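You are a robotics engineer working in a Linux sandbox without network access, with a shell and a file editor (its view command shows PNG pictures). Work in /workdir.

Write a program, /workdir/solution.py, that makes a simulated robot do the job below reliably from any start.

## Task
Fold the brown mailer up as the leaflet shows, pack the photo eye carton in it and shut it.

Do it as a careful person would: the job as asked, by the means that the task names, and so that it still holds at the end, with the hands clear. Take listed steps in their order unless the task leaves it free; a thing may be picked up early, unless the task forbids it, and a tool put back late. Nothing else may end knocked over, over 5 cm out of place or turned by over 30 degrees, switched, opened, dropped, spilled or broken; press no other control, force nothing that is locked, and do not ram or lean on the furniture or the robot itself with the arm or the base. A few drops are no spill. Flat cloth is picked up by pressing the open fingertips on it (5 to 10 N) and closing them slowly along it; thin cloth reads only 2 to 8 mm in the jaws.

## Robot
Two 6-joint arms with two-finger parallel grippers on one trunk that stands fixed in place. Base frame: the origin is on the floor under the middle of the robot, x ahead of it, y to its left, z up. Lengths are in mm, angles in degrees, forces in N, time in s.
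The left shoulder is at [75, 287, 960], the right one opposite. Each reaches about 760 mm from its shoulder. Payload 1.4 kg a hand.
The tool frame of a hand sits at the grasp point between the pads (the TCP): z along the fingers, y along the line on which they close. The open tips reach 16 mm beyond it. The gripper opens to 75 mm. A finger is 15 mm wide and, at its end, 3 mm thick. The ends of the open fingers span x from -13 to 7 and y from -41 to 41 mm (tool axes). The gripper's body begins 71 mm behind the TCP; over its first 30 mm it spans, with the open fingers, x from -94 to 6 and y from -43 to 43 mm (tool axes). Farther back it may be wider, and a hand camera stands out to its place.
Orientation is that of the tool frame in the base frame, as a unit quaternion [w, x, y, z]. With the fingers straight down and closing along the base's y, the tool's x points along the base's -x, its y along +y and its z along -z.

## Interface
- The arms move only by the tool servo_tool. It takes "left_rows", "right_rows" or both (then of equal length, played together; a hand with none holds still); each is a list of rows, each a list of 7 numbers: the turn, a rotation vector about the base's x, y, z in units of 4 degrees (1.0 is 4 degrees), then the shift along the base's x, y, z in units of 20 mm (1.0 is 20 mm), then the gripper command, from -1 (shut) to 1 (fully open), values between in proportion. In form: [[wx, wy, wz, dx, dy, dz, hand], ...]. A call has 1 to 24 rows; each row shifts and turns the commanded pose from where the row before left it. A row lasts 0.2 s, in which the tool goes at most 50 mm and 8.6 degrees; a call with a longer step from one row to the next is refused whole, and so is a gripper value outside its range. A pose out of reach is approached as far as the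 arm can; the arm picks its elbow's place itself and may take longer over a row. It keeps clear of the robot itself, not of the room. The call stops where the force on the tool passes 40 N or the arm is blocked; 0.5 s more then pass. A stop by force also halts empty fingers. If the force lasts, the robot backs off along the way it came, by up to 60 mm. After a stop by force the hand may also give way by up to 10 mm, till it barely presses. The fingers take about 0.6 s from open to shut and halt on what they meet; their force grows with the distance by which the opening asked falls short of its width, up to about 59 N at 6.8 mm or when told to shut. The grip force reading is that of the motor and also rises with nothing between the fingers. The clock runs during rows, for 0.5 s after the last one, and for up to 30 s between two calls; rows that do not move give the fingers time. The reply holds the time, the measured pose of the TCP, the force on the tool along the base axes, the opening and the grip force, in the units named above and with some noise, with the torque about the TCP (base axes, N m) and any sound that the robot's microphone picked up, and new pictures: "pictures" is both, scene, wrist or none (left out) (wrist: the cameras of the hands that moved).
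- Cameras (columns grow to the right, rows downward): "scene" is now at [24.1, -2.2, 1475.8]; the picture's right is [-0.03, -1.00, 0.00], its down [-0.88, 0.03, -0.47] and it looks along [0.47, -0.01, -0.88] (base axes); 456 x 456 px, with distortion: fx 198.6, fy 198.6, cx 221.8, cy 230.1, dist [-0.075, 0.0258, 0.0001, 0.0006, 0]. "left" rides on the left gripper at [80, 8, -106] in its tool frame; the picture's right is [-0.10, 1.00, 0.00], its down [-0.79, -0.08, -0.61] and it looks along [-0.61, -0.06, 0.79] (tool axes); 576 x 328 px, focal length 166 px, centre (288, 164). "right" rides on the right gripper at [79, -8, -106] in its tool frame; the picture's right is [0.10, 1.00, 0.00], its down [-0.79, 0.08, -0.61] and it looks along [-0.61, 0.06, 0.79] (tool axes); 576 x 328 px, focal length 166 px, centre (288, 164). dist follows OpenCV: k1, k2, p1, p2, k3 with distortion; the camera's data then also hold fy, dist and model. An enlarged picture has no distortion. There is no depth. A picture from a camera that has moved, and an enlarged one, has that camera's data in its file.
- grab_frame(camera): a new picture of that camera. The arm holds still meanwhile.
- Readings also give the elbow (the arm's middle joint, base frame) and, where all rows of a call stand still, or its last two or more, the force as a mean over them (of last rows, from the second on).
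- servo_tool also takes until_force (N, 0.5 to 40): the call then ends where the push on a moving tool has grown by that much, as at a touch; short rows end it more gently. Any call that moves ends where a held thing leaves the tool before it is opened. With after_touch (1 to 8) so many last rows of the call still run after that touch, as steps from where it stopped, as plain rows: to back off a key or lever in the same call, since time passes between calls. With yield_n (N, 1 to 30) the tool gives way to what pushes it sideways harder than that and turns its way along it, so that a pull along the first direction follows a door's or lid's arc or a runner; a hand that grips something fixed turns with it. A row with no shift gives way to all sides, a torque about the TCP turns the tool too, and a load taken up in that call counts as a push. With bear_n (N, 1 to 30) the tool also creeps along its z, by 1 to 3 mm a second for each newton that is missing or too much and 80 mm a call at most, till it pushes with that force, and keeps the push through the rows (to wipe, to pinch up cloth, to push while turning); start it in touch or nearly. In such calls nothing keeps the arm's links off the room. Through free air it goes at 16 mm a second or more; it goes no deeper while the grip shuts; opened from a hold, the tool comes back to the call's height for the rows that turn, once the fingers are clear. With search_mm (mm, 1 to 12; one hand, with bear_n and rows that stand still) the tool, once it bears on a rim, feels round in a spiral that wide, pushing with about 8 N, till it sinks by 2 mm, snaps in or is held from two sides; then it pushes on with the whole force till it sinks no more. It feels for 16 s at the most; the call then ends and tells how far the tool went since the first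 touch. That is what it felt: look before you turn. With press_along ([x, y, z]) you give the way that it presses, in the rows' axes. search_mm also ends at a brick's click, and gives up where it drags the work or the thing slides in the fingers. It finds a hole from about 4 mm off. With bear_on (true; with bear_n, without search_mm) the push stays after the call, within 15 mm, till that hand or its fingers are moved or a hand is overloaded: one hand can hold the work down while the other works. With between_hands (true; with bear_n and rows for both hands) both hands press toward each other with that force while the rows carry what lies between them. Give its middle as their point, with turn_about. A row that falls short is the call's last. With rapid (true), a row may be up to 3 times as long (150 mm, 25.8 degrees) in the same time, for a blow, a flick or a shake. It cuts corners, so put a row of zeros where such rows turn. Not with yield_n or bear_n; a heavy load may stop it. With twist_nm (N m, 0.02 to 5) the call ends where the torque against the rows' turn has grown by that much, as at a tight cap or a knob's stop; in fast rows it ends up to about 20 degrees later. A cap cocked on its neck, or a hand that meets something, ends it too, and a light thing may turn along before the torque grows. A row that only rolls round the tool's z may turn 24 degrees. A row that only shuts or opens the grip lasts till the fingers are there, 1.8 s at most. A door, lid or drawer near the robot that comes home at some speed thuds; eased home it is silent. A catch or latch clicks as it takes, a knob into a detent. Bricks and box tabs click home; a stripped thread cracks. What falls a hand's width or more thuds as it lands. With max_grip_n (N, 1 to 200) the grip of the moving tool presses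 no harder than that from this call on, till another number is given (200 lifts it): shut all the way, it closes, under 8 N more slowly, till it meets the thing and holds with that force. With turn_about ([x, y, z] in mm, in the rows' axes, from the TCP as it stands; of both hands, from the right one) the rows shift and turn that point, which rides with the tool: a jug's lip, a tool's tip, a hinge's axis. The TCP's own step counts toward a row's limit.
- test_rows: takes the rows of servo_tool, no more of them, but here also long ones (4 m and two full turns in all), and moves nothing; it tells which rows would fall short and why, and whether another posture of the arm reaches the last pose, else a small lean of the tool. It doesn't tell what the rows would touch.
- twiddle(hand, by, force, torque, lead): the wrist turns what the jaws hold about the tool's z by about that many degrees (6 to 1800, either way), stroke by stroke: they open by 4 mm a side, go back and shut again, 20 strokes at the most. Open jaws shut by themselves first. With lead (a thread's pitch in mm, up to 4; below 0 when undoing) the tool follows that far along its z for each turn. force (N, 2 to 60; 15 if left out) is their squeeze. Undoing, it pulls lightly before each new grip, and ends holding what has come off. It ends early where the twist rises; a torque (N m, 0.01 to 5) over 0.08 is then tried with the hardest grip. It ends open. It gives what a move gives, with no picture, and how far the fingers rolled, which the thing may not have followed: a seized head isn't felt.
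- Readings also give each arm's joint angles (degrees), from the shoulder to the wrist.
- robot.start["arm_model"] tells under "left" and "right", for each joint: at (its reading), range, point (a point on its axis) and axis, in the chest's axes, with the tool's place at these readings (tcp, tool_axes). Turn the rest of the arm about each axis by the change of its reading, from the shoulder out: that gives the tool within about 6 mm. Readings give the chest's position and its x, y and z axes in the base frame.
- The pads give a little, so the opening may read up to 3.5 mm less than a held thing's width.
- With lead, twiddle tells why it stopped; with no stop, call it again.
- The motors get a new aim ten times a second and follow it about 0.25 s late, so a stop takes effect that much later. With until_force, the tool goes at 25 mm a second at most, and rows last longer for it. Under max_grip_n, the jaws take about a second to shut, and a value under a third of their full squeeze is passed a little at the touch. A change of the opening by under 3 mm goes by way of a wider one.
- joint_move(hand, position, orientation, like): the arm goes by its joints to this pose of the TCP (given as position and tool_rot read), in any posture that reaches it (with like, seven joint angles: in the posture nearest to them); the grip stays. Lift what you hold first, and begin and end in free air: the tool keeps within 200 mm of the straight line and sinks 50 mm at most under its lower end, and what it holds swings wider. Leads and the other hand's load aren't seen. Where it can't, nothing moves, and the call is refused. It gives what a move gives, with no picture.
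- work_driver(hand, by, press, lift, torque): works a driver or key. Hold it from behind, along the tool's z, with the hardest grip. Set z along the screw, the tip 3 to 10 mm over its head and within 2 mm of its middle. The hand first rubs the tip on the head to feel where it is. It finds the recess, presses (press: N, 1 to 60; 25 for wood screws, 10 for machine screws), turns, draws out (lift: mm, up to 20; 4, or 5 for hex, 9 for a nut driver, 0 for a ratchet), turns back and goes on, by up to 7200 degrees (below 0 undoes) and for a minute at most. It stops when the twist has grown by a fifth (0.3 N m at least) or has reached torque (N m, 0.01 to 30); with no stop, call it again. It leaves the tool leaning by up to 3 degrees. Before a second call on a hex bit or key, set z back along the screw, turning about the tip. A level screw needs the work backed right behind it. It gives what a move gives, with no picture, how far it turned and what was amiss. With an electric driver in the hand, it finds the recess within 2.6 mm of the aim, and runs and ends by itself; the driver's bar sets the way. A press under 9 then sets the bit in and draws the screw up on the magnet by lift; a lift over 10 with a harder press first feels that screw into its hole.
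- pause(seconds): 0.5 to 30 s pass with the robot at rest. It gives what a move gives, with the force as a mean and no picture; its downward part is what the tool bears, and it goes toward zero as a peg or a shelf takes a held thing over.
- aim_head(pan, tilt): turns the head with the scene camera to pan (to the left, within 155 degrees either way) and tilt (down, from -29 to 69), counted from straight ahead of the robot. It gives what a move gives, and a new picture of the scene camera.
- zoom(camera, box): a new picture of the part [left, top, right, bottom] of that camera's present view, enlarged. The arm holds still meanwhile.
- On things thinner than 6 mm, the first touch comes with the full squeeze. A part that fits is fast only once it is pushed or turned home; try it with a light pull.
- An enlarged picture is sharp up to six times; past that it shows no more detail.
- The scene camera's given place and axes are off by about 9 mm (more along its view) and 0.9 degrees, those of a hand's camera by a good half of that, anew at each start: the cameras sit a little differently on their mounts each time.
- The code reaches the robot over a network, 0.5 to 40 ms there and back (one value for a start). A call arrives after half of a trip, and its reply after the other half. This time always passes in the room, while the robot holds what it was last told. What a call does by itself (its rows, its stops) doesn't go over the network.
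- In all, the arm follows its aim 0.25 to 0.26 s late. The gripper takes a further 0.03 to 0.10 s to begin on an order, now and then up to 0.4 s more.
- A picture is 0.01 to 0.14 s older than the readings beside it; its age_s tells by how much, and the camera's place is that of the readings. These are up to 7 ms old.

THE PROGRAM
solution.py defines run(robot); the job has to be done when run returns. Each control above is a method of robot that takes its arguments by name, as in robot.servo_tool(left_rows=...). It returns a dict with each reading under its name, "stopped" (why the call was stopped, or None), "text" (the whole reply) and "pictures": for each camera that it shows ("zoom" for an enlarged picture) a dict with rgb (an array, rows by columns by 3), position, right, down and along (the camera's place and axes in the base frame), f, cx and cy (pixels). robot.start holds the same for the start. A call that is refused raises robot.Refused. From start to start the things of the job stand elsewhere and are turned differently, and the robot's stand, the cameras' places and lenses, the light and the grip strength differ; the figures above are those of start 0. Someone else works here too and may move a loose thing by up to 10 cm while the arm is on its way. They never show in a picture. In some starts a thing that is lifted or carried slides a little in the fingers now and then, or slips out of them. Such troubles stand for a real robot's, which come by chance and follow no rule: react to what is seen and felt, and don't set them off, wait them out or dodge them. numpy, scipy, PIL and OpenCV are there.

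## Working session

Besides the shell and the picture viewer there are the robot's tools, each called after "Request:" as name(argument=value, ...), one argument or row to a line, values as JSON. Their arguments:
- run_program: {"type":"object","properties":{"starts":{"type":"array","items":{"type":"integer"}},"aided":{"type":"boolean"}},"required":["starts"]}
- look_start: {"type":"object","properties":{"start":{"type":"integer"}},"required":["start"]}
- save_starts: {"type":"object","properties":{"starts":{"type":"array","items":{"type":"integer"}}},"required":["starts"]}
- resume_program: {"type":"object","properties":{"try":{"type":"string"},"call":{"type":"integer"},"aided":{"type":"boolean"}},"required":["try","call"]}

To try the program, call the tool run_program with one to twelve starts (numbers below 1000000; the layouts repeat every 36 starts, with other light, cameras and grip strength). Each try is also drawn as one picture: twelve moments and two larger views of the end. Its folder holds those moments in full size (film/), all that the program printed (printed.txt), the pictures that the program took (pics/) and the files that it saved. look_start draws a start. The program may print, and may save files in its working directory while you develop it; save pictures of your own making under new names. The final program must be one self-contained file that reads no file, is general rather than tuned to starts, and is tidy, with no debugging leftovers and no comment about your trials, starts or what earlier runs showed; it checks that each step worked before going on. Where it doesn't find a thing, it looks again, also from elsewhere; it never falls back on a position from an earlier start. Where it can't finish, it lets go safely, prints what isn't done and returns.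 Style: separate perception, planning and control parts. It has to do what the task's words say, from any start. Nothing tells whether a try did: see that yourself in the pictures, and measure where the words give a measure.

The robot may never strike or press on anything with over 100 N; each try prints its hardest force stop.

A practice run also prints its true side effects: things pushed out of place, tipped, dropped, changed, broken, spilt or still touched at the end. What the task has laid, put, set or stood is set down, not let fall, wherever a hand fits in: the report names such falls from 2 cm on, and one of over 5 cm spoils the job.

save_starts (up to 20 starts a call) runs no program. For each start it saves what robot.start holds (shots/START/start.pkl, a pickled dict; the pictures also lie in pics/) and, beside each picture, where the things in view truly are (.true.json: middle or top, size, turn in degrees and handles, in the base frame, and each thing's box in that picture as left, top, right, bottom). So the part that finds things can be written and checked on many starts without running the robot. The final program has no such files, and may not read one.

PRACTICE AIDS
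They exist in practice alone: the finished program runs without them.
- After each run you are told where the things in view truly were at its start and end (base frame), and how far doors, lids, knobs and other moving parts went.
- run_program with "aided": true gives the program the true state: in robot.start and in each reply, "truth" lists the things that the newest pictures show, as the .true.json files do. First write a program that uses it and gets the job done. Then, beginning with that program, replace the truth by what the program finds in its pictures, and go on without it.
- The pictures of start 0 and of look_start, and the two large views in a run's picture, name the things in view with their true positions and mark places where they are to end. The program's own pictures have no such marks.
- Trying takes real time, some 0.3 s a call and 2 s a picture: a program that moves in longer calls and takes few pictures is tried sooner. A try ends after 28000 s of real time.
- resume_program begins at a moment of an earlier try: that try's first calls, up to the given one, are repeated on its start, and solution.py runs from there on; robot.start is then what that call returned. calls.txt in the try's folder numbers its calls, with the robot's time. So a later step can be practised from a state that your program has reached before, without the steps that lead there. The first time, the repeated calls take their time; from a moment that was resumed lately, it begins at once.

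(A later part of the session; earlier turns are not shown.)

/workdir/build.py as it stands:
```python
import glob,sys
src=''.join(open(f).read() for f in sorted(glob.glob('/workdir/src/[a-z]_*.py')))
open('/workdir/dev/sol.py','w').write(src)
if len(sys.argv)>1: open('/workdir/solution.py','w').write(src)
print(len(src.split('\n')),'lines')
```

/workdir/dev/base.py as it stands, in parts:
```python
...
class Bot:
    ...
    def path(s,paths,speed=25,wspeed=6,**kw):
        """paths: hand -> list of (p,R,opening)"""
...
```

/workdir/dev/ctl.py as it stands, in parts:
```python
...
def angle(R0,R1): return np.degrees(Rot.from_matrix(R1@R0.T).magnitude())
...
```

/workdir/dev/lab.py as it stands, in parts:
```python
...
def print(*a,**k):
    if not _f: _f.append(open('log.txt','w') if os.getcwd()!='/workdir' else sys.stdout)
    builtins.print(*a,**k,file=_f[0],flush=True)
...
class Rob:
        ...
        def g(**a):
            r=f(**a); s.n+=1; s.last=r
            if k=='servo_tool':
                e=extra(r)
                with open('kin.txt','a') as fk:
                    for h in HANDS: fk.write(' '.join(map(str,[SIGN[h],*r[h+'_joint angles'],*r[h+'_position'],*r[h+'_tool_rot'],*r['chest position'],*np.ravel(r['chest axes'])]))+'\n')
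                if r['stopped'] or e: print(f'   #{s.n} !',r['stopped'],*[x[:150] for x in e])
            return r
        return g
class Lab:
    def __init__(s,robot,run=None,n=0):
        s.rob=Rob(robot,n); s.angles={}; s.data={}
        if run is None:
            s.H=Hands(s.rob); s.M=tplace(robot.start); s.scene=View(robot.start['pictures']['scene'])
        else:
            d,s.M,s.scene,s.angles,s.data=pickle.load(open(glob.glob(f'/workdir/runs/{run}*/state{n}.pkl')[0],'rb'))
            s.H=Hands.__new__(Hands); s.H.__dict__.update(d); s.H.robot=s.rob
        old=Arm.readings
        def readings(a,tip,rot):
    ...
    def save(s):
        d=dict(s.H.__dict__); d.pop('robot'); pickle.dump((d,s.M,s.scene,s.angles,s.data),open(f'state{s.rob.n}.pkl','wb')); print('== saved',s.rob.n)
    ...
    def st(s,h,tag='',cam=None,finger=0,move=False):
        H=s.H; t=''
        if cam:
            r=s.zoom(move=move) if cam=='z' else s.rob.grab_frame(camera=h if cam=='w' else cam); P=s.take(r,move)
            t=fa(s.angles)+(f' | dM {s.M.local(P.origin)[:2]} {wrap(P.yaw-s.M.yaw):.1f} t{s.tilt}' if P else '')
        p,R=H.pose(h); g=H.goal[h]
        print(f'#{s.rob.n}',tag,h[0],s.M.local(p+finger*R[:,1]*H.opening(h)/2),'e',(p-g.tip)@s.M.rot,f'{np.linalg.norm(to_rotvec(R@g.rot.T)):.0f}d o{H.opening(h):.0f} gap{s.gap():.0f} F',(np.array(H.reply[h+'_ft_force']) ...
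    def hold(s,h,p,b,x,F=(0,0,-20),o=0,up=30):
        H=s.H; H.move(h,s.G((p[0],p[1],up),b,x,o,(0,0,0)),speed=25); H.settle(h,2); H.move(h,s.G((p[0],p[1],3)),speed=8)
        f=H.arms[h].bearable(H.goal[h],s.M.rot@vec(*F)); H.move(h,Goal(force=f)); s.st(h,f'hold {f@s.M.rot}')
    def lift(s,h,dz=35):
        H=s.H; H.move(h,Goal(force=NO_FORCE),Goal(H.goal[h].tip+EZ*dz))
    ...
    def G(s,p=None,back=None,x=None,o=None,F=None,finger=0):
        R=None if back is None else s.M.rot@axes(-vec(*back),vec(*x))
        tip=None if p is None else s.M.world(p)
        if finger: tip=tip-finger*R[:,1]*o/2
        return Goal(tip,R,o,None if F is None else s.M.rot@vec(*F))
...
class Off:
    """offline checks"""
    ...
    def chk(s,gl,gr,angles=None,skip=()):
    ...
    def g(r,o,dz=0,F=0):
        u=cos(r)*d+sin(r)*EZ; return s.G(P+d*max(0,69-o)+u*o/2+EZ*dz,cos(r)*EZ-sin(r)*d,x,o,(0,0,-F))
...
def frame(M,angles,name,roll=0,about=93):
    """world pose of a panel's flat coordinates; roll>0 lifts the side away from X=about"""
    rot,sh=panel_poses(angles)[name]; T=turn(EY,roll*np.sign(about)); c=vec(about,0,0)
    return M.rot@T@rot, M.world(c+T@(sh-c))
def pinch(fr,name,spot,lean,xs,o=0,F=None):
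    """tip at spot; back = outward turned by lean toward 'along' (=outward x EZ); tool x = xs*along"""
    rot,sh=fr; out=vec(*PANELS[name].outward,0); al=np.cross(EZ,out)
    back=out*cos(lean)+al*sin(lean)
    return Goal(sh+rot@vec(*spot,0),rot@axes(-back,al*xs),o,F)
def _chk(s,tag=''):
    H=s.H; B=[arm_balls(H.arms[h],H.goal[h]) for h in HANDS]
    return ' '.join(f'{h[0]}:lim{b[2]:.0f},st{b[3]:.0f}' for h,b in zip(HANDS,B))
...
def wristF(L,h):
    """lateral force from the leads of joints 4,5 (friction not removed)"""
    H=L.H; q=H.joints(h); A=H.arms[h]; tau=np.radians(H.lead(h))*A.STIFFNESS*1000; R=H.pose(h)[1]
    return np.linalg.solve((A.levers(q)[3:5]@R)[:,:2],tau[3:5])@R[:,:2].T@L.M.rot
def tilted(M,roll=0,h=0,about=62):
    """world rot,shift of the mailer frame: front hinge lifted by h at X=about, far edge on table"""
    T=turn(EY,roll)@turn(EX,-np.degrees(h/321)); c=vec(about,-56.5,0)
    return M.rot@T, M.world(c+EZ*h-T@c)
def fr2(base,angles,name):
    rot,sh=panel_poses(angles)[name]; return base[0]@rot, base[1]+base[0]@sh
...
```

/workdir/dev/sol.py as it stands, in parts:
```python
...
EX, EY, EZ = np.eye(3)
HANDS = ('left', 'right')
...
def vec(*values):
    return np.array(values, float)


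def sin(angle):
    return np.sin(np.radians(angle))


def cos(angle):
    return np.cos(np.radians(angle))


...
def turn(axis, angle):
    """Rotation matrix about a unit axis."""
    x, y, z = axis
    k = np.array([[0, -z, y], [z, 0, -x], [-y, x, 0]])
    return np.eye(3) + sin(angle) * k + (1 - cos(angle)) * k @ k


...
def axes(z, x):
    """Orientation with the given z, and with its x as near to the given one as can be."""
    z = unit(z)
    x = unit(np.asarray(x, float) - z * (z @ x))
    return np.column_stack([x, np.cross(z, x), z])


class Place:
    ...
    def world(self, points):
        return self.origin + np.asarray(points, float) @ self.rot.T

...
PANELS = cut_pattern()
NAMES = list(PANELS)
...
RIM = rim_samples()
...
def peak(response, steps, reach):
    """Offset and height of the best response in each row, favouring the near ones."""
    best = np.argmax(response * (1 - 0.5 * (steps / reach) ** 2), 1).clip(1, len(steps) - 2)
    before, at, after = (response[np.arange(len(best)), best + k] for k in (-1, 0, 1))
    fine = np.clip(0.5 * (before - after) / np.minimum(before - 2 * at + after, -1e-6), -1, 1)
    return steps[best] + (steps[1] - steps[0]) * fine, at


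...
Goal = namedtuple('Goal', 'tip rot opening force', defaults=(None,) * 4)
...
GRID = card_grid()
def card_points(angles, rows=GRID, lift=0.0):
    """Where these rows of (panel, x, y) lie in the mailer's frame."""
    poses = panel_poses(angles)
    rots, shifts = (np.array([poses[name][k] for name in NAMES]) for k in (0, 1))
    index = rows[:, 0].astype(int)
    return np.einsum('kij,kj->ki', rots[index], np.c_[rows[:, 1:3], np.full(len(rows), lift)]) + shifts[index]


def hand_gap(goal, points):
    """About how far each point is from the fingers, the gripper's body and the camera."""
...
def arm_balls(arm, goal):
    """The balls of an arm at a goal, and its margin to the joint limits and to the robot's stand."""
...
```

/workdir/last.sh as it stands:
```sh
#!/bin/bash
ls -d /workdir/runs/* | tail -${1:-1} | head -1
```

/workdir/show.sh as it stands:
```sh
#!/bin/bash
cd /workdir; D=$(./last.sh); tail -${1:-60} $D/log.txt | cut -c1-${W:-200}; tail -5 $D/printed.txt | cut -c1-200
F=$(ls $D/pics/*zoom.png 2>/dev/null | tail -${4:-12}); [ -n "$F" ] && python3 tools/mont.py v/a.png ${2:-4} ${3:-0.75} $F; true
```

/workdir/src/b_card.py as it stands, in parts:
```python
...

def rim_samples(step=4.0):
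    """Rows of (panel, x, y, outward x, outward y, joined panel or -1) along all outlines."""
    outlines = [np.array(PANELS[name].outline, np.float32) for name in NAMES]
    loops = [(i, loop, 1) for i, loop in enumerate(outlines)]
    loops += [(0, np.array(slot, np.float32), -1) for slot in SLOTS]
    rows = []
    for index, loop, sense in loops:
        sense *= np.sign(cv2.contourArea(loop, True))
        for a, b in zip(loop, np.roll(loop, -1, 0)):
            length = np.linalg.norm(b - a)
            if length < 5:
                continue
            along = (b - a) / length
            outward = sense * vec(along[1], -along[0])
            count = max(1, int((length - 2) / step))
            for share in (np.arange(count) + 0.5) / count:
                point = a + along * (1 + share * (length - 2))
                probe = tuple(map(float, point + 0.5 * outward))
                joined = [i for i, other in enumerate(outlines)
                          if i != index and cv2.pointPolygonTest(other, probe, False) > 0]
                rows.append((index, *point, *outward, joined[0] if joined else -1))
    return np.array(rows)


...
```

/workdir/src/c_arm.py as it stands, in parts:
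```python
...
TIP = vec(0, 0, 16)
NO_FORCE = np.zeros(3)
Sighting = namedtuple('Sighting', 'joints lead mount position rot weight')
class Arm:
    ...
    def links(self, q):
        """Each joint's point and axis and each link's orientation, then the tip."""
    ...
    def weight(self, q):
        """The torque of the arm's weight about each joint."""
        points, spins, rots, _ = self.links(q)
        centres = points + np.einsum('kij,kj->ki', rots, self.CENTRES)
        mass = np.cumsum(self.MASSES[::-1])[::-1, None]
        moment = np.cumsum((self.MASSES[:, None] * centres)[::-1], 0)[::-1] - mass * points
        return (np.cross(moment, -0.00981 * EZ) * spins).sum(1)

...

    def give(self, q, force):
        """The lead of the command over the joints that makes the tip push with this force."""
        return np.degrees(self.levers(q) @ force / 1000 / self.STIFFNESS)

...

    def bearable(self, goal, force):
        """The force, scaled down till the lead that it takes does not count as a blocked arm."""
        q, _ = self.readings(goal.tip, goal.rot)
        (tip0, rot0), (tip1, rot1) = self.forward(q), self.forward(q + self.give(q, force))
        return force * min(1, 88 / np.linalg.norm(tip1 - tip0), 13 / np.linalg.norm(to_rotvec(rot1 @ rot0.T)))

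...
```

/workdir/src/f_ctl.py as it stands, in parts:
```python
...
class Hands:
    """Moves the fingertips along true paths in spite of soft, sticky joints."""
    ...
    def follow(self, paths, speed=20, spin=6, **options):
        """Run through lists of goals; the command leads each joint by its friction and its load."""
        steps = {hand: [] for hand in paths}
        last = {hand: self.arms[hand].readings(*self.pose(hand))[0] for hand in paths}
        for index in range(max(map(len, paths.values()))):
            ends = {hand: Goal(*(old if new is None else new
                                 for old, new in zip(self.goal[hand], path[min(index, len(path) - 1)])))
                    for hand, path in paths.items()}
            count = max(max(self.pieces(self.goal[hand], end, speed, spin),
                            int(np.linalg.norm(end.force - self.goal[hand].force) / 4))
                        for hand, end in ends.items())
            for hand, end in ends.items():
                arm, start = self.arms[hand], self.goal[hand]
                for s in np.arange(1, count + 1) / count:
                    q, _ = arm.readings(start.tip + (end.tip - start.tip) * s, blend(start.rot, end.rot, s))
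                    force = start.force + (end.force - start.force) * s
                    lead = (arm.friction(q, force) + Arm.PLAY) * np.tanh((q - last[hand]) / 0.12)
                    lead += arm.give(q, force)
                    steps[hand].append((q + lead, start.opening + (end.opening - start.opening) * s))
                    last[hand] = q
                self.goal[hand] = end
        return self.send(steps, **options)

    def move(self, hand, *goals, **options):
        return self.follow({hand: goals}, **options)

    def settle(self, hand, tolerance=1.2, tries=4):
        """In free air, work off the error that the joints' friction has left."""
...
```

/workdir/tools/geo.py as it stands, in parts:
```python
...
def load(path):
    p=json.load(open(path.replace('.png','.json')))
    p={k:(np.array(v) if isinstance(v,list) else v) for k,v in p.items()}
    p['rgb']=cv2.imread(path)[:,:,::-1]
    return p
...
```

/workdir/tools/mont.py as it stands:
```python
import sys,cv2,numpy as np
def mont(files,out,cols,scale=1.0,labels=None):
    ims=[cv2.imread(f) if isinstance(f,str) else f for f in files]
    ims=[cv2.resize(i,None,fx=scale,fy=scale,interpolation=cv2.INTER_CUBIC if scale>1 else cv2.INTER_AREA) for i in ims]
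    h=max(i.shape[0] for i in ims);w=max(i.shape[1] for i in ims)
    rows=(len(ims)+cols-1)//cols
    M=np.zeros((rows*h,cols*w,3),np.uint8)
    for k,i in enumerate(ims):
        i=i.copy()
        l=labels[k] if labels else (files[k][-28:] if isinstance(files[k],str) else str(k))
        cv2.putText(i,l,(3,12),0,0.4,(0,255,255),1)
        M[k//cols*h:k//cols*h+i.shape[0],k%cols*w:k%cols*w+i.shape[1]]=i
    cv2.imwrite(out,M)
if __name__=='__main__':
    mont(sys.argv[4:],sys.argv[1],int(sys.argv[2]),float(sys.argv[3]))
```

Request:
resume_program(
  try="runs/047_start14",
  call=66,
  aided=true,
)

```text
start 14: the program ran to its end; ended at 129 s after 24 calls; force stops 0; side effects: mailer front is still touched; picture: runs/048_start14/film.png
truly, at the start (base frame, mm): brown mailer middle [382.0, 86.0, 731.0], turned -81.0 degrees; photo eye carton middle [549.0, -175.0, 743.0], turned 117.0 degrees; brown mailer inside top [386.0, 86.0, 733.0], turned -81.0 degrees; brown mailer left front ear middle [283.0, 185.0, 731.0], turned to -0.0 degrees (shut 90.0, open 0.0); brown mailer front wall middle [301.0, 72.0, 731.0], turned to 0.0 degrees (shut 90.0, open 0.0); brown mailer left outer wall middle [363.0, 204.0, 731.0], turned to -0.0 degrees (shut 90.0, open 0.0); brown mailer left wall top middle [358.0, 233.0, 731.0], turned to 0.0 degrees (shut 90.0, open 0.0); brown mailer left inner wall middle [353.0, 262.0, 731.0], turned to 0.0 degrees (shut 90.0, open 0.0); brown mailer left back ear middle [444.0, 212.0, 731.0], turned to 0.0 degrees (shut 90.0, open 0.0); brown mailer back wall middle [465.0, 99.0, 731.0], turned to -0.0 degrees (shut 90.0, open 0.0); brown mailer right front ear middle [321.0, -41.0, 731.0], turned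 to -0.0 degrees (shut 90.0, open 0.0); brown mailer right outer wall middle [402.0, -33.0, 731.0], turned to -0.0 degrees (shut 90.0, open 0.0); brown mailer left lid wing middle [529.0, 212.0, 731.0], turned to 0.0 degrees (shut 90.0, open 0.0); brown mailer right wall top middle [407.0, -62.0, 731.0], turned to 0.0 degrees (shut 90.0, open 0.0); brown mailer right back ear middle [482.0, -14.0, 731.0], turned to 0.0 degrees (shut 90.0, open 0.0); brown mailer lid middle [545.0, 112.0, 731.0], turned to -0.0 degrees (shut 90.0, open 0.0)
truly, at the end (base frame, mm): brown mailer middle [345.0, 20.0, 752.0], turned -57.0 degrees; photo eye carton middle [549.0, -175.0, 743.0], turned 117.0 degrees; brown mailer inside top [348.0, 22.0, 753.0], turned -57.0 degrees; brown mailer right front ear middle [353.0, -114.0, 765.0], turned to 0.0 degrees (shut 90.0, open 0.0); brown mailer front wall middle [290.0, -19.0, 779.0], turned to 63.2 degrees (shut 90.0, open 0.0); brown mailer right outer wall middle [410.0, -80.0, 739.0], turned to 2.1 degrees (shut 90.0, open 0.0); brown mailer left inner wall middle [247.0, 169.0, 772.0], turned to -0.0 degrees (shut 90.0, open 0.0); brown mailer left wall top middle [263.0, 145.0, 769.0], turned to 0.2 degrees (shut 90.0, open 0.0); brown mailer right wall top middle [426.0, -105.0, 737.0], turned to 0.7 degrees (shut 90.0, open 0.0); brown mailer left outer wall middle [279.0, 120.0, 765.0], turned to 0.2 degrees (shut 90.0, open 0.0); brown mailer left back ear middle [350.0, 160.0, 761.0], turned to 0.2 degrees (shut 90.0, open 0.0); brown mailer right inner wall middle [442.0, -129.0, 736.0], turned to 0.4 degrees (shut 90.0, open 0.0); brown mailer left front ear middle [228.0, 77.0, 791.0], turned to 0.1 degrees (shut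 90.0, open 0.0); brown mailer right back ear middle [475.0, -30.0, 736.0], turned to 1.4 degrees (shut 90.0, open 0.0); brown mailer back wall middle [414.0, 66.0, 748.0], turned to 0.9 degrees (shut 90.0, open 0.0); brown mailer left lid wing middle [428.0, 195.0, 757.0], turned to 0.0 degrees (shut 90.0, open 0.0)
truly, parts that move: brown mailer left front ear turns from 90 (shut) to 0 (open) degrees: -0 at the start, -0 to 0.1 on the way, 0.1 at the end; brown mailer front wall turns from 90 (shut) to 0 (open) degrees: 0 at the start, 0 to 100.1 on the way, 63.2 at the end; brown mailer left outer wall turns from 90 (shut) to 0 (open) degrees: -0 at the start, -0 to 0.2 on the way, 0.2 at the end; brown mailer left wall top turns from 90 (shut) to 0 (open) degrees: 0 at the start, 0 to 0.2 on the way, 0.2 at the end; brown mailer left inner wall turns from 90 (shut) to 0 (open) degrees: 0 at the start, 0 to 0 on the way, -0 at the end; brown mailer left back ear turns from 90 (shut) to 0 (open) degrees: 0 at the start, 0 to 0.2 on the way, 0.2 at the end; brown mailer back wall turns from 90 (shut) to 0 (open) degrees: -0 at the start, -0 to 0.9 on the way, 0.9 at the end; brown mailer right front ear turns from 90 (shut) to 0 (open) degrees: -0 at the start, -0 to -0 on the way, 0 at the end
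```

```bash
cd /workdir; W=260 ./show.sh 40 3 0.8 6
```

```text
#73 in r [ 62.4 -96.9 -15.8] e [ 0.3  2.1 -1. ] 0d o75 gap44 F [ 0. -2.  3.] 
#75 20 [-0.   2.3  1.6] r [ 61.9 -94.1   1.6] e [-0.2  1.7 -1. ] 0d o75 gap39 F [ 1. -4. -8.] F=17 | dM [0. 0.] 0.0 t0
#77 36 [-0.3  2.4  1.8] r [ 64.2 -87.5  11.7] e [ 2.   0.1 -1.6] 0d o60 gap40 F [-1. -3. -9.] F=28 | dM [-0.7  1.7] 0.7 t0
#79 53 [0.1 4.3 3. ] r [ 63.3 -73.5  15.2] e [ 1.3 -1.2 -2.9] 0d o24 gap41 F [ 1. -5.  2.] F=39 | dM [-1.9  4.9] 2.6 t0
#81 pinched g52.9 r [ 62.1 -70.5  23.1] e [1.9 7.5 3.2] 3d o2 gap41 F [-1.  2.  1.] F=52 | dM [0. 0.] 0.0 t0
spot [ 62.1 -82.2]
== saved 83
#85 104 l:lim40,st50 r:lim29,st91 r [ 66.  -38.7  28.1] e [ 3.9 11.6  1.6] 3d o2 gap152 F [ 0. -3.  6.] Ro=2 F=100 | dM [ 2.9 12.7] 1.1 t1
#87 62 r [ 62.2 -67.6  26.5] e [2.5 2.  2.3] 0d o2 gap211 F [-1.  1.  2.] F=62 | dM [0. 0.] 0.0 t1
#89 lifted r [ 68.7 -62.6  42.3] e [ 3.9  3.6 -2.8] 1d o2 gap216 F [-1.  0. -2.] Ro=2 F=63 | dM [3.6 2. ] 1.0 t7
Lw[-100.6  165.4   27. ] B[ 1.3 85.1 18. ] Li[-174.1   -1.    42. ] Ri[181.5   5.3   6. ]
== saved 89
Lw[-100.6  165.4   27. ] B[ 1.3 85.1 18. ] Li[-174.6   -1.8   42. ] Ri[181.5   5.3   6. ]
```

View /workdir/v/a.png

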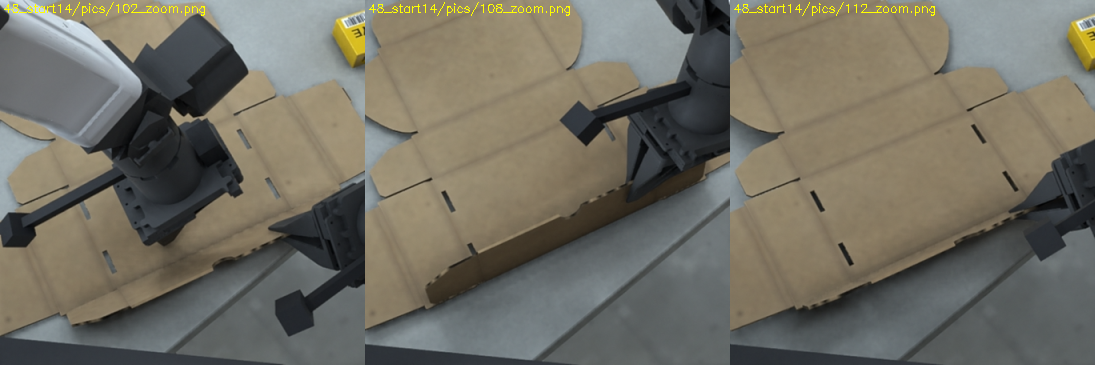

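```bash
cd /workdir; cat >> dev/lab.py <<'E'
def family(name):
    out=[name]
    for n in NAMES:
        if PANELS[n].parent in out: out.append(n)
    return out
FINE=np.vstack([RIM[:,:3],GRID])
def push(M,angles,name,spot,R,F=0,o=0,clear=0,group=None,fs=0):
    """finger behind the outer face of a panel, just touching it"""
    rot,sh=frame(M,angles,name); n=rot[:,2]; tip=sh+rot@vec(*spot,-1.5)-fs*R[:,1]*o/2
    rows=FINE[np.isin(FINE[:,0],[NAMES.index(k) for k in (group or family(name))])]
    P=M.world(card_points(angles,rows,-1.5))
    face=np.array([tip+R@vec(x,fs*o/2+y,0) for x in(-8,7) for y in ((-3,3) if not fs else (0,3*fs))])
    tip=tip-n*((face-sh)@n+1.5).max()
    for k in range(60):
        if hand_gap(Goal(tip,R,o),P).min()>=-.3: break
        tip=tip-n
    return Goal(tip-n*clear,R,o,n*F)
E
cat > solution.py <<'E'
import sys; sys.path.insert(0,'/workdir/dev')
from lab import *
def run(robot):
    L=Lab(robot,'048',89); H=L.H; G=L.G; lean=15; spot=[62.1,-82.2]
    def P(a,base=None,o=0,F=0): return pinch(fr2(base or tilted(L.M),{'front':a},'front'),'front',spot,lean,-1,o,vec(0,0,-F))
    h='left'; b=(-1,0,.85); x=(0,-1,0)
    H.move(h,G((-150,165,70),b,x,0),G((-140,165,12)),speed=30); H.settle(h,2); H.move(h,G((-105,165,7)),speed=8); L.st(h,'under '+L.chk(),'z')
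    H.move('right',P(58),speed=5); H.move('right',P(55,o=30),Goal()); g=H.goal['right']; H.move('right',Goal(g.tip-g.rot[:,2]*45),G((62,-80,110),(.3,-.1,1),(-1,0,0),0),speed=20)
    L.st(h,'let go','z',move=True)
    L.hold('right',(50,0),(.35,-.2,1),(-1,0,0),(0,0,-18),up=25); L.save()
    def A(a,X,Y,b,F): return push(L.M,{'back':a},'lid',(X,Y),L.M.rot@axes(-vec(*b),vec(*x)),F)
    H.move(h,A(10,-105,165,b,1),A(20,-100,165,b,1.6),A(35,-95,165,b,1.6),speed=8); L.st(h,f'35 {wristF(L,h)}','z')
    if L.angles['back']<20: return
    H.move(h,*[A(a,-90,165,(-1,.1,.9),1.6) for a in (50,65,80,95)],speed=12); L.st(h,f'95 {wristF(L,h)} '+L.chk(),'z')
    H.move(h,*[A(a,-90,165,(-1,.1,.9),F) for a,F in ((80,1),(60,.3),(40,0))],speed=15); L.st(h,'40','z',move=True); L.save()
    L.lift('right',70); L.hold('right',(175,0),(.35,-.1,1),(0,1,0),(0,0,-18),up=60)
    H.move(h,*[A(a,X,180,(-1,k,1),F) for a,X,k,F in ((50,-85,.1,0),(65,-80,.2,.4),(80,-75,.25,.8),(95,-65,.25,1.3),(110,-55,.2,1.3),(125,-50,.1,1.3))],speed=15); L.st(h,f'125 {wristF(L,h)} '+L.chk(),'z')
    H.move(h,*[A(a,-50,180,(-.8,0,1),1.3) for a in (135,145,155)],speed=10); L.st(h,f'155 {wristF(L,h)} '+L.chk(),'z')
    H.move(h,*[A(a,X,180,(-1,k,1),F) for a,X,k,F in ((135,-50,.1,.8),(115,-55,.2,.5),(95,-65,.25,.2),(70,-80,.25,0))],G((-190,100,150)),speed=18); L.st(h,'off','z',move=True); L.save()
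E
rm -f v/a.png
```

```text
(no output)
```

Request:
resume_program(
  try="runs/048_start14",
  call=89,
  aided=true,
)

```text
start 14: the program ran to its end; ended at 148 s after 17 calls; force stops 0; side effects: mailer is still touched; mailer left dust is still touched; picture: runs/049_start14/film.png
truly, at the start (base frame, mm): brown mailer middle [382.0, 86.0, 731.0], turned -81.0 degrees; photo eye carton middle [549.0, -175.0, 743.0], turned 117.0 degrees; brown mailer inside top [386.0, 86.0, 733.0], turned -81.0 degrees; brown mailer left front ear middle [283.0, 185.0, 731.0], turned to -0.0 degrees (shut 90.0, open 0.0); brown mailer front wall middle [301.0, 72.0, 731.0], turned to 0.0 degrees (shut 90.0, open 0.0); brown mailer left outer wall middle [363.0, 204.0, 731.0], turned to -0.0 degrees (shut 90.0, open 0.0); brown mailer left wall top middle [358.0, 233.0, 731.0], turned to 0.0 degrees (shut 90.0, open 0.0); brown mailer left inner wall middle [353.0, 262.0, 731.0], turned to 0.0 degrees (shut 90.0, open 0.0); brown mailer left back ear middle [444.0, 212.0, 731.0], turned to 0.0 degrees (shut 90.0, open 0.0); brown mailer back wall middle [465.0, 99.0, 731.0], turned to -0.0 degrees (shut 90.0, open 0.0); brown mailer right front ear middle [321.0, -41.0, 731.0], turned to -0.0 degrees (shut 90.0, open 0.0); brown mailer right outer wall middle [402.0, -33.0, 731.0], turned to -0.0 degrees (shut 90.0, open 0.0); brown mailer left lid wing middle [529.0, 212.0, 731.0], turned to 0.0 degrees (shut 90.0, open 0.0); brown mailer right wall top middle [407.0, -62.0, 731.0], turned to 0.0 degrees (shut 90.0, open 0.0); brown mailer right back ear middle [482.0, -14.0, 731.0], turned to 0.0 degrees (shut 90.0, open 0.0); brown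 mailer lid middle [545.0, 112.0, 731.0], turned to -0.0 degrees (shut 90.0, open 0.0)
truly, at the end (base frame, mm): brown mailer middle [349.0, 14.0, 731.0], turned -61.0 degrees; photo eye carton middle [549.0, -175.0, 743.0], turned 117.0 degrees; brown mailer inside top [352.0, 16.0, 733.0], turned -61.0 degrees; brown mailer left lid wing middle [444.0, 180.0, 756.0], turned to 21.6 degrees (shut 90.0, open 0.0); brown mailer right outer wall middle [406.0, -91.0, 732.0], turned to 0.8 degrees (shut 90.0, open 0.0); brown mailer left back ear middle [366.0, 154.0, 735.0], turned to 0.2 degrees (shut 90.0, open 0.0); brown mailer front wall middle [284.0, -21.0, 751.0], turned to 49.1 degrees (shut 90.0, open 0.0); brown mailer right front ear middle [340.0, -121.0, 751.0], turned to 0.1 degrees (shut 90.0, open 0.0); brown mailer right wall top middle [421.0, -117.0, 732.0], turned to 1.3 degrees (shut 90.0, open 0.0); brown mailer back wall middle [422.0, 54.0, 735.0], turned to 7.1 degrees (shut 90.0, open 0.0); brown mailer right back ear middle [475.0, -48.0, 735.0], turned to 1.3 degrees (shut 90.0, open 0.0); brown mailer right inner wall middle [435.0, -143.0, 734.0], turned to 1.1 degrees (shut 90.0, open 0.0); brown mailer lid middle [492.0, 92.0, 748.0], turned to 3.7 degrees (shut 90.0, open 0.0); brown mailer tuck flap middle [559.0, 129.0, 763.0], turned to -0.0 degrees (shut 90.0, open 0.0); brown mailer left outer wall middle [291.0, 119.0, 732.0], turned to 0.0 degrees (shut 90.0, open 0.0); brown mailer left wall top middle [277.0, 146.0, 732.0], turned to 0.2 degrees (shut 90.0, open 0.0)
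truly, parts that move: brown mailer left front ear turns from 90 (shut) to 0 (open) degrees: -0 at the start, -0 to 0.1 on the way, 0.1 at the end; brown mailer front wall turns from 90 (shut) to 0 (open) degrees: 0 at the start, 0 to 100.1 on the way, 49.1 at the end; brown mailer left outer wall turns from 90 (shut) to 0 (open) degrees: -0 at the start, -0 to 0.2 on the way, 0 at the end; brown mailer left wall top turns from 90 (shut) to 0 (open) degrees: 0 at the start, 0 to 0.2 on the way, 0.2 at the end; brown mailer left inner wall turns from 90 (shut) to 0 (open) degrees: 0 at the start, 0 to 0 on the way, -0 at the end; brown mailer left back ear turns from 90 (shut) to 0 (open) degrees: 0 at the start, 0 to 0.2 on the way, 0.2 at the end; brown mailer back wall turns from 90 (shut) to 0 (open) degrees: -0 at the start, -0 to 7.1 on the way, 7.1 at the end; brown mailer right front ear turns from 90 (shut) to 0 (open) degrees: -0 at the start, -0 to 0.1 on the way, 0.1 at the end
```

```bash
cd /workdir; W=260 ./show.sh 40 4 0.7 8
```

```text
#94 under l:lim44,st102 r:lim33,st89 l [-107.9  163.6    2.2] e [-2.9 -1.4 -4.8] 1d o0 gap278 F [-3. -2.  3.] Ro=2 F=64 | dM [ 3.6 -1.3] 0.9 t8
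#98 let go l [-115.3  167.8    0.6] e [-1.3  1.8 -6.4] 1d o0 gap280 F [-2. -1.  2.] Ro=2 Lw=2 F=49 | dM [0. 0.] 0.0 t3
#104 hold [  0.    0.  -15.8] r [52.2 -4.   4.1] e [ 2.2 -4.   1.1] 1d o0 gap212 F [-0. -1. 17.] 
== saved 104
#106 35 [ 0.6 -1.7  0.6] l [-101.6  174.5   17.5] e [-6.6  1.4 -6.6] 2d o0 gap200 F [-2.  3. -5.] B=7 Lw=22 F=49 lid=4 | dM [3. 4.] -3.0 t0
```

View /workdir/v/a.png

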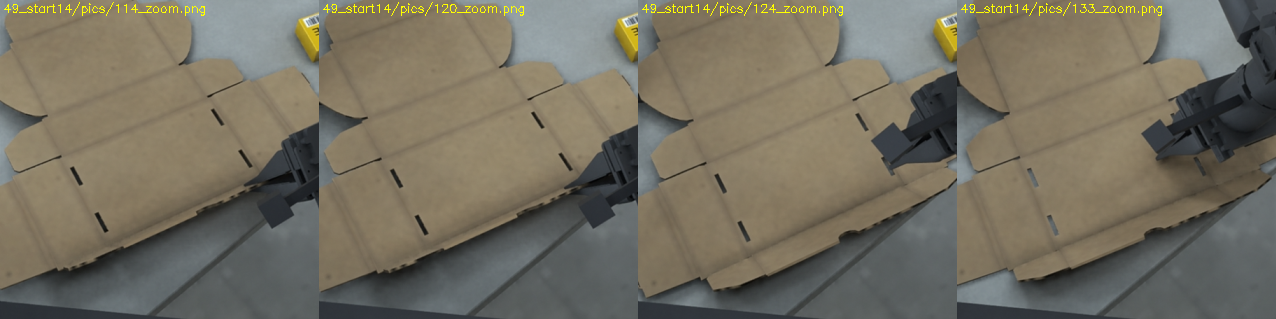

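```bash
cd /workdir
python3 - <<'E'
import re
p='/workdir/src/'
s=open(p+'c_arm.py').read()
s=s.replace("NO_FORCE = np.zeros(3)","NO_FORCE = np.zeros(6)")
a=s.index("    def give("); b=s.index("    def bearable")
s=s[:a]+'''    def torques(self, q, load):
        """The joint torques in N m at which the tip gives out this force and this moment in N mm."""
        points, spins, _, tip = self.links(q)
        return (np.cross(spins, tip - points) @ load[:3] + spins @ load[3:]) / 1000

    def give(self, q, load):
        """The lead of the command over the joints that makes the tip give out this load."""
        return np.degrees(self.torques(q, load) / self.STIFFNESS)

    def friction(self, q, load=NO_FORCE):
        return self.FRICTION + self.BINDING * np.abs(self.weight(q) - self.torques(q, load))

'''+s[b:]
open(p+'c_arm.py','w').write(s)
s=open(p+'f_ctl.py').read()
s=s.replace("np.linalg.norm(end.force - self.goal[hand].force) / 4","np.linalg.norm((end.force - self.goal[hand].force)[:3]) / 4")
open(p+'f_ctl.py','w').write(s)
s=open(p+'b_card.py').read()
s=s.replace('''def rim_samples(''','''def crease_length(name):
    panel = PANELS[name]
    ends = [p for p in np.array(panel.outline) if abs((p - panel.hinge) @ panel.outward) < 0.1]
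    return np.ptp(np.array(ends) @ vec(panel.outward[1], panel.outward[0]))


def rest_angle(peak):
    """The angle to which a crease springs back once it has been folded this far."""
    return 0.6 * max(peak - 12, 0)


def crease_moment(name, angle, peak=0):
    """The moment in N mm that holds a crease at this angle."""
    return 0.036 * crease_length(name) * (angle - rest_angle(max(peak, angle)))


def rim_samples(''')
open(p+'b_card.py','w').write(s)
s=open('/workdir/dev/lab.py').read()
s=s.replace("class Lab:\n",'''def W(f=(0,0,0),m=(0,0,0),arm=(0,0,0)):
    f=np.array(f,float); return f if len(f)==6 else np.r_[f,np.array(m,float)+np.cross(arm,f)]
_follow=Hands.follow
def follow(s,paths,**k):
    for h in HANDS: s.goal[h]=s.goal[h]._replace(force=W(s.goal[h].force))
    return _follow(s,{h:[g if g.force is None else g._replace(force=W(g.force)) for g in p] for h,p in paths.items()},**k)
Hands.follow=follow
class Lab:
''').replace("f=H.arms[h].bearable(H.goal[h],s.M.rot@vec(*F)); H.move(h,Goal(force=f)); s.st(h,f'hold {f@s.M.rot}')","f=H.arms[h].bearable(H.goal[h],W(s.M.rot@vec(*F))); H.move(h,Goal(force=f)); s.st(h,f'hold {f[:3]@s.M.rot}')")
s=s.replace("B=[arm_balls(H.arms[h],H.goal[h]) for h in HANDS]","B=[arm_balls(H.arms[h],H.goal[h]._replace(force=W(H.goal[h].force))) for h in HANDS]")
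open('/workdir/dev/lab.py','w').write(s)
E
python3 build.py
cat > /tmp/o.py <<'E'
import sys; sys.path.insert(0,'/workdir/dev')
from lab import *
print([(n,crease_length(n)) for n in NAMES[1:8]])
for pose in ((342,22,-58),(330,-10,-70),(350,20,-80)):
  O=Off(*pose); print(pose)
  for p in (0,50,75,100):
    T=turn(EX,-p); c=vec(0,56.5,1.5); base=(O.M.rot@T,O.M.world(c-T@c))
    gr=pinch(fr2(base,{'front':55-.45*p},'front'),'front',(62,-82),15,-1)
    print(p,O.chk(O.G((-40,86,3),(-.5,.6,1),(-1,-.5,0),0,None)._replace(force=W((0,0,-15))),gr))
  for a in (52,90,120,152):
    best=[]
    for az in range(-60,91,15):
      for el in (35,45,55,65):
        b=vec(-cos(el)*cos(az),cos(el)*sin(az),sin(el))
        for roll in range(0,360,30):
          R=O.M.rot@axes(-b,vec(0,-1,0))@turn(EZ,roll); rot,sh=frame(O.M,{'back':a},'back'); g=Goal(sh+rot@vec(-50,103,-8),R,0)
          B=arm_balls(O.arms['left'],g)
          if B[2]<15 or B[3]<15: continue
          P=O.M.world(card_points({'back':a,'front':55},FINE)); far=np.linalg.norm(P-g.tip,axis=1)>25
          low=min((g.tip+R@vec(x,y,-87))[2] for x in(7,-94) for y in(-48,48))-730
          best.append((min(hand_gap(g,P[far]).min(),low),az,el,roll))
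    print(a,[(round(m),*r) for m,*r in sorted(best)[::-1][:9]])
E
python3 /tmp/o.py
```

```text
638 lines
[('front', np.float64(180.0)), ('back', np.float64(180.0)), ('lid', np.float64(164.8)), ('flap', np.float64(154.4)), ('left front ear', np.float64(47.8)), ('left back ear', np.float64(47.8)), ('left wing', np.float64(99.50000000000001))]
(342, 22, -58)
0 l: lim  49 stand  76 leaf 129 r: lim  23 stand  48 leaf 357  gap 183
50 l: lim  49 stand  76 leaf 129 r: lim  32 stand 122 leaf 367  gap 144
75 l: lim  49 stand  76 leaf 129 r: lim  12 stand  92 leaf 341  gap 107
100 l: lim  49 stand  76 leaf 129 r: lim -37 stand  36 leaf 308  gap  83
52 [(11, -60, 45, 120), (10, -60, 55, 180), (10, -60, 45, 150), (9, -60, 55, 150), (9, -60, 45, 180), (9, -60, 35, 120), (9, -45, 55, 120), (9, -60, 55, 120), (9, -60, 35, 150)]
90 [(13, 60, 45, 0), (13, 60, 35, 0), (12, 60, 35, 300), (12, 60, 35, 90), (12, 45, 35, 30), (12, 60, 35, 30), (12, 60, 35, 270), (12, 60, 35, 330), (12, 60, 45, 30)]
120 [(16, 60, 45, 0), (16, 60, 55, 0), (16, 60, 45, 330), (16, 75, 45, 0), (16, 60, 55, 330), (16, 75, 55, 300), (16, 75, 55, 60), (16, 90, 65, 60), (16, 60, 45, 30)]
152 [(17, 30, 55, 60), (17, 45, 55, 60), (17, 15, 55, 60), (17, 60, 55, 60), (17, 30, 65, 60), (16, 30, 55, 90), (16, 60, 45, 90), (16, 45, 55, 90), (16, 90, 45, 150)]
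(330, -10, -70)
0 l: lim  36 stand  59 leaf 162 r: lim  10 stand   0 leaf 389  gap 184
50 l: lim  36 stand  59 leaf 162 r: lim  23 stand 127 leaf 403  gap 144
75 l: lim  36 stand  59 leaf 162 r: lim  24 stand 113 leaf 380  gap 103
100 l: lim  36 stand  59 leaf 162 r: lim -21 stand  41 leaf 336  gap  54
52 [(11, -60, 45, 120), (10, -60, 45, 150), (9, -60, 55, 150), (9, -60, 35, 120), (9, -45, 55, 120), (9, -60, 55, 120), (9, -60, 35, 150), (8, -45, 35, 120), (8, -60, 65, 150)]
90 [(13, 60, 45, 0), (12, 60, 35, 300), (12, 45, 35, 30), (12, 60, 35, 270), (12, 60, 45, 30), (12, 45, 35, 0), (11, 45, 35, 330), (11, 60, 45, 60), (10, 45, 35, 300)]
120 [(16, 60, 45, 0), (16, 60, 55, 0), (16, 60, 45, 330), (16, 60, 55, 330), (16, 75, 55, 300), (16, 75, 55, 60), (16, 90, 65, 60), (16, 60, 45, 30), (16, 60, 55, 60)]
152 [(17, 30, 55, 60), (17, 45, 55, 60), (17, 15, 55, 60), (17, 60, 55, 60), (17, 30, 65, 60), (16, 30, 55, 90), (16, 60, 45, 90), (16, 45, 55, 90), (16, 45, 65, 60)]
(350, 20, -80)
0 l: lim  13 stand  27 leaf 134 r: lim   2 stand  -1 leaf 362  gap 184
50 l: lim  13 stand  27 leaf 134 r: lim   7 stand 130 leaf 381  gap 125
75 l: lim  13 stand  27 leaf 134 r: lim  11 stand 114 leaf 362  gap  89
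100 l: lim  13 stand  27 leaf 134 r: lim -13 stand  52 leaf 328  gap  51
52 [(11, -60, 45, 120), (10, -60, 45, 150), (9, -60, 55, 150), (9, -60, 35, 120), (9, -45, 55, 120), (9, -60, 55, 120), (9, -60, 35, 150), (8, -45, 35, 120), (8, -60, 65, 150)]
90 [(10, 45, 45, 0), (9, 30, 35, 0), (8, 45, 55, 30), (8, 45, 45, 60), (7, 30, 35, 330), (7, 45, 55, 0), (7, 45, 45, 270), (7, 45, 45, 90), (6, 30, 35, 30)]
120 [(16, 60, 55, 330), (16, 45, 45, 30), (15, 45, 55, 0), (15, 60, 65, 30), (15, 75, 65, 300), (15, 45, 55, 330), (15, 60, 65, 300), (14, 60, 55, 90), (14, 45, 55, 60)]
152 [(17, 30, 55, 60), (17, 45, 55, 60), (17, 15, 55, 60), (17, 60, 55, 60), (17, 30, 65, 60), (16, 30, 55, 90), (16, 45, 55, 90), (16, 45, 65, 60), (16, 75, 65, 60)]
```

```bash
cd /workdir; cat >> dev/lab.py <<'E'
def hand_pts(o=0):
    P=[]
    for d in (0,10,20,30,45,60,75,87):
        for x in np.linspace(7,-8-d,2+int(d//12)):
            for s in (-1,1): P.append((x,s*(o/2+3+.32*d),-d))
    for d in (87,110,135,160):
        for x in np.linspace(7,-94,7):
            for y in np.linspace(-48,48,7):
                if d==87 or abs(y)>47 or x>6 or x<-93: P.append((x,y,-d))
    for x in (25,45,65): P.append((x,0,-140))
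    P+=[(x,y,z) for x in(70,100) for y in(-5,22) for z in(-112,-145)]+[(x,y,z) for x in(70,100) for y in(-22,) for z in(-112,-145)]
    return np.array(P,float)
E
cat > /tmp/o.py <<'E'
import sys; sys.path.insert(0,'/workdir/dev')
from lab import *
HP=hand_pts(); O=Off(342,22,-58)
for a in (42,52,75,100,125,152):
  for X in (-65,-30):
    best=[]
    rot,sh=frame(O.M,{'back':a},'back')
    for az in range(-30,76,15):
      for el in (30,37,45,55):
        b=vec(-cos(el)*cos(az),cos(el)*sin(az),sin(el))
        for roll in range(0,360,30):
          R=O.M.rot@axes(-b,vec(0,-1,0))@turn(EZ,roll)
          loc=(HP@R.T)@rot+vec(X,100,0)
          over=(loc[:,0]>-142)&(loc[:,1]<np.where(loc[:,0]>-82,265,np.where(loc[:,0]>-126,205,105)))&(loc[:,1]>56)
          h=(loc[:,2]-np.maximum(-90-loc[:,0],0)*.22)[over].max()
          g=Goal(sh+rot@vec(X,100,-1.5-h),R,0); B=arm_balls(O.arms['left'],g)
          low=(g.tip+HP@R.T)[:,2].min()-730
          if B[2]<15 or B[3]<15 or low<4: continue
          best.append((h,az,el,roll,round(low),round(B[2])))
    print(a,X,len([b for b in best if b[0]<9]),[(round(m),*r) for m,*r in sorted(best)[:6]])
E
python3 /tmp/o.py
```

```text
42 -65 0 []
42 -30 0 []
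52 -65 0 [(25, 45, 30, 30, 17, 29), (26, 60, 37, 30, 14, 18), (30, 60, 37, 60, 13, 19), (31, 45, 30, 60, 8, 29), (32, 30, 37, 0, 7, 35), (35, 45, 37, 30, 11, 35)]
52 -30 0 [(29, 45, 30, 30, 14, 28), (32, 45, 30, 60, 8, 28), (33, 60, 37, 60, 11, 16), (37, 45, 37, 30, 10, 35), (42, 45, 37, 60, 4, 35), (42, 30, 30, 30, 5, 28)]
75 -65 35 [(4, 60, 37, 270, 15, 18), (4, 60, 30, 90, 20, 20), (4, 60, 30, 60, 38, 18), (4, 45, 30, 60, 34, 28), (5, 60, 37, 60, 38, 26), (5, 45, 37, 60, 37, 35)]
75 -30 14 [(4, 60, 30, 90, 20, 21), (4, 60, 30, 60, 38, 18), (4, 45, 30, 60, 34, 28), (5, 60, 37, 60, 38, 25), (6, 60, 30, 30, 29, 16), (6, 60, 37, 30, 36, 23)]
100 -65 108 [(2, 75, 45, 90, 41, 20), (2, 75, 55, 90, 42, 29), (2, 60, 30, 90, 23, 26), (3, 60, 37, 90, 39, 33), (3, 60, 45, 90, 40, 38), (3, 60, 37, 270, 18, 16)]
100 -30 83 [(2, 75, 45, 90, 41, 16), (2, 75, 55, 90, 42, 25), (2, 60, 30, 90, 23, 27), (3, 60, 37, 90, 39, 33), (3, 60, 45, 90, 40, 37), (3, 60, 55, 90, 41, 41)]
125 -65 158 [(1, 75, 37, 330, 12, 20), (1, 75, 45, 120, 33, 27), (1, 75, 45, 300, 27, 29), (1, 75, 37, 0, 7, 17), (1, 75, 37, 120, 31, 19), (1, 75, 37, 300, 8, 22)]
125 -30 134 [(1, 75, 37, 330, 12, 18), (1, 75, 45, 120, 33, 25), (1, 75, 45, 300, 27, 25), (1, 75, 37, 120, 31, 16), (1, 75, 37, 300, 8, 21), (2, 75, 45, 330, 29, 26)]
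152 -65 150 [(1, 75, 55, 30, 19, 37), (1, 60, 55, 0, 19, 53), (1, 75, 55, 60, 22, 37), (1, 75, 55, 0, 19, 39), (1, 75, 55, 120, 20, 40), (1, 75, 55, 150, 20, 22)]
152 -30 157 [(1, 75, 55, 30, 19, 34), (1, 60, 55, 0, 19, 51), (1, 75, 55, 60, 22, 33), (1, 75, 55, 0, 19, 36), (1, 75, 55, 120, 20, 37), (1, 75, 55, 150, 20, 25)]
```

```bash
cd /workdir; cat > solution.py <<'E'
import sys; sys.path.insert(0,'/workdir/dev')
from lab import *
def run(robot):
    L=Lab(robot,'048',83); H=L.H; G=L.G; lean=15; spot=[62.1,-82.2]; peak={'front':55,'back':0}
    def P(f,p=0,down=0,Fh=0,X=0):
        T=turn(EX,-p); c=vec(0,56.5,1.5); base=(L.M.rot@T,L.M.world(c-T@c))
        g=pinch(fr2(base,{'front':f},'front'),'front',spot,lean,-1)
        Mf=crease_moment('front',f,peak['front']); Mb=crease_moment('back',p,peak['back']) if p>0 else 0
        Fn=(Mb-Mf+14*cos(p))/113; hinge=base[1]+base[0]@vec(62,-56.5,1.5)
        w=W(base[0]@vec(0,down,Fn) if p>0 else vec(0,0,min(Fn,0)-down),-Mf*L.M.rot[:,0],hinge-g.tip)
        w+=W(L.M.rot@vec(0,Fh,0),arm=L.M.world((X,0,0))-g.tip)
        return g._replace(force=w)
    L.hold('left',(-40,86),(-.5,.55,1),(-1,-.5,0),(0,0,-18),up=30)
    h='right'
    H.move(h,*[P(55-.55*p,p,1.5) for p in (5,15,30,45)],speed=10); L.st(h,'45 '+L.chk(),'z')
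    H.move(h,*[P(55-.55*p,p,1.5) for p in (60,75,88)],speed=10); L.st(h,'88 '+L.chk(),'z'); peak['back']=88
    H.move(h,*[P(f,p,1) for f,p in ((15,70),(26,46))],speed=15); L.st(h,'46','w')
    g=P(26,46); L.lift('left',10); H.move('left',G((-110,150,70),(-.7,.5,1),(-1,-.5,0)),speed=25)
    peak['back']=0
    H.move(h,*[P(f,p)._replace(force=NO_FORCE) for f,p in ((35,35),(45,20),(55,5))],P(62,0,2),speed=12); L.st(h,'down','z',move=True)
    H.move(h,P(80,0,3),P(100,0,4),spin=5); L.st(h,'100','z',move=True); L.save()
E
rm -f v/a.png
```

```text
(no output)
```

Request:
resume_program(
  try="runs/048_start14",
  call=83,
  aided=true,
)

```text
start 14: the program ran to its end; ended at 147 s after 19 calls; force stops 0; side effects: mailer front is still touched; picture: runs/050_start14/film.png
truly, at the start (base frame, mm): brown mailer middle [382.0, 86.0, 731.0], turned -81.0 degrees; photo eye carton middle [549.0, -175.0, 743.0], turned 117.0 degrees; brown mailer inside top [386.0, 86.0, 733.0], turned -81.0 degrees; brown mailer left front ear middle [283.0, 185.0, 731.0], turned to -0.0 degrees (shut 90.0, open 0.0); brown mailer front wall middle [301.0, 72.0, 731.0], turned to 0.0 degrees (shut 90.0, open 0.0); brown mailer left outer wall middle [363.0, 204.0, 731.0], turned to -0.0 degrees (shut 90.0, open 0.0); brown mailer left wall top middle [358.0, 233.0, 731.0], turned to 0.0 degrees (shut 90.0, open 0.0); brown mailer left inner wall middle [353.0, 262.0, 731.0], turned to 0.0 degrees (shut 90.0, open 0.0); brown mailer left back ear middle [444.0, 212.0, 731.0], turned to 0.0 degrees (shut 90.0, open 0.0); brown mailer back wall middle [465.0, 99.0, 731.0], turned to -0.0 degrees (shut 90.0, open 0.0); brown mailer right front ear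 middle [321.0, -41.0, 731.0], turned to -0.0 degrees (shut 90.0, open 0.0); brown mailer right outer wall middle [402.0, -33.0, 731.0], turned to -0.0 degrees (shut 90.0, open 0.0); brown mailer left lid wing middle [529.0, 212.0, 731.0], turned to 0.0 degrees (shut 90.0, open 0.0); brown mailer right wall top middle [407.0, -62.0, 731.0], turned to 0.0 degrees (shut 90.0, open 0.0); brown mailer right back ear middle [482.0, -14.0, 731.0], turned to 0.0 degrees (shut 90.0, open 0.0); brown mailer lid middle [545.0, 112.0, 731.0], turned to -0.0 degrees (shut 90.0, open 0.0)
truly, at the end (base frame, mm): brown mailer middle [348.0, 25.0, 734.0], turned -57.0 degrees; photo eye carton middle [549.0, -175.0, 743.0], turned 117.0 degrees; brown mailer inside top [351.0, 27.0, 735.0], turned -57.0 degrees; brown mailer left lid wing middle [419.0, 190.0, 793.0], turned to 0.2 degrees (shut 90.0, open 0.0); brown mailer right front ear middle [367.0, -100.0, 756.0], turned to 0.0 degrees (shut 90.0, open 0.0); brown mailer front wall middle [304.0, -4.0, 760.0], turned to 98.2 degrees (shut 90.0, open 0.0); brown mailer right outer wall middle [413.0, -76.0, 732.0], turned to 1.9 degrees (shut 90.0, open 0.0); brown mailer left back ear middle [351.0, 163.0, 750.0], turned to 0.2 degrees (shut 90.0, open 0.0); brown mailer right wall top middle [430.0, -101.0, 732.0], turned to 0.3 degrees (shut 90.0, open 0.0); brown mailer lid middle [473.0, 105.0, 790.0], turned to -0.1 degrees (shut 90.0, open 0.0); brown mailer right inner wall middle [446.0, -125.0, 732.0], turned to -0.0 degrees (shut 90.0, open 0.0); brown mailer tuck flap middle [529.0, 140.0, 831.0], turned to -0.0 degrees (shut 90.0, open 0.0); brown mailer right back ear middle [476.0, -29.0, 744.0], turned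 to 0.4 degrees (shut 90.0, open 0.0); brown mailer back wall middle [415.0, 68.0, 748.0], turned to 31.6 degrees (shut 90.0, open 0.0); brown mailer left outer wall middle [283.0, 126.0, 737.0], turned to 0.8 degrees (shut 90.0, open 0.0); brown mailer left wall top middle [266.0, 151.0, 738.0], turned to 0.2 degrees (shut 90.0, open 0.0)
truly, parts that move: brown mailer left front ear turns from 90 (shut) to 0 (open) degrees: -0 at the start, -0 to 0.1 on the way, 0.1 at the end; brown mailer front wall turns from 90 (shut) to 0 (open) degrees: 0 at the start, -0.5 to 98.2 on the way, 98.2 at the end; brown mailer left outer wall turns from 90 (shut) to 0 (open) degrees: -0 at the start, -0 to 0.9 on the way, 0.8 at the end; brown mailer left wall top turns from 90 (shut) to 0 (open) degrees: 0 at the start, 0 to 0.2 on the way, 0.2 at the end; brown mailer left inner wall turns from 90 (shut) to 0 (open) degrees: 0 at the start, 0 to 0 on the way, -0 at the end; brown mailer left back ear turns from 90 (shut) to 0 (open) degrees: 0 at the start, 0 to 0.2 on the way, 0.2 at the end; brown mailer back wall turns from 90 (shut) to 0 (open) degrees: -0 at the start, -0 to 91.4 on the way, 31.6 at the end; brown mailer right front ear turns from 90 (shut) to 0 (open) degrees: -0 at the start, -0 to -0 on the way, 0 at the end
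```

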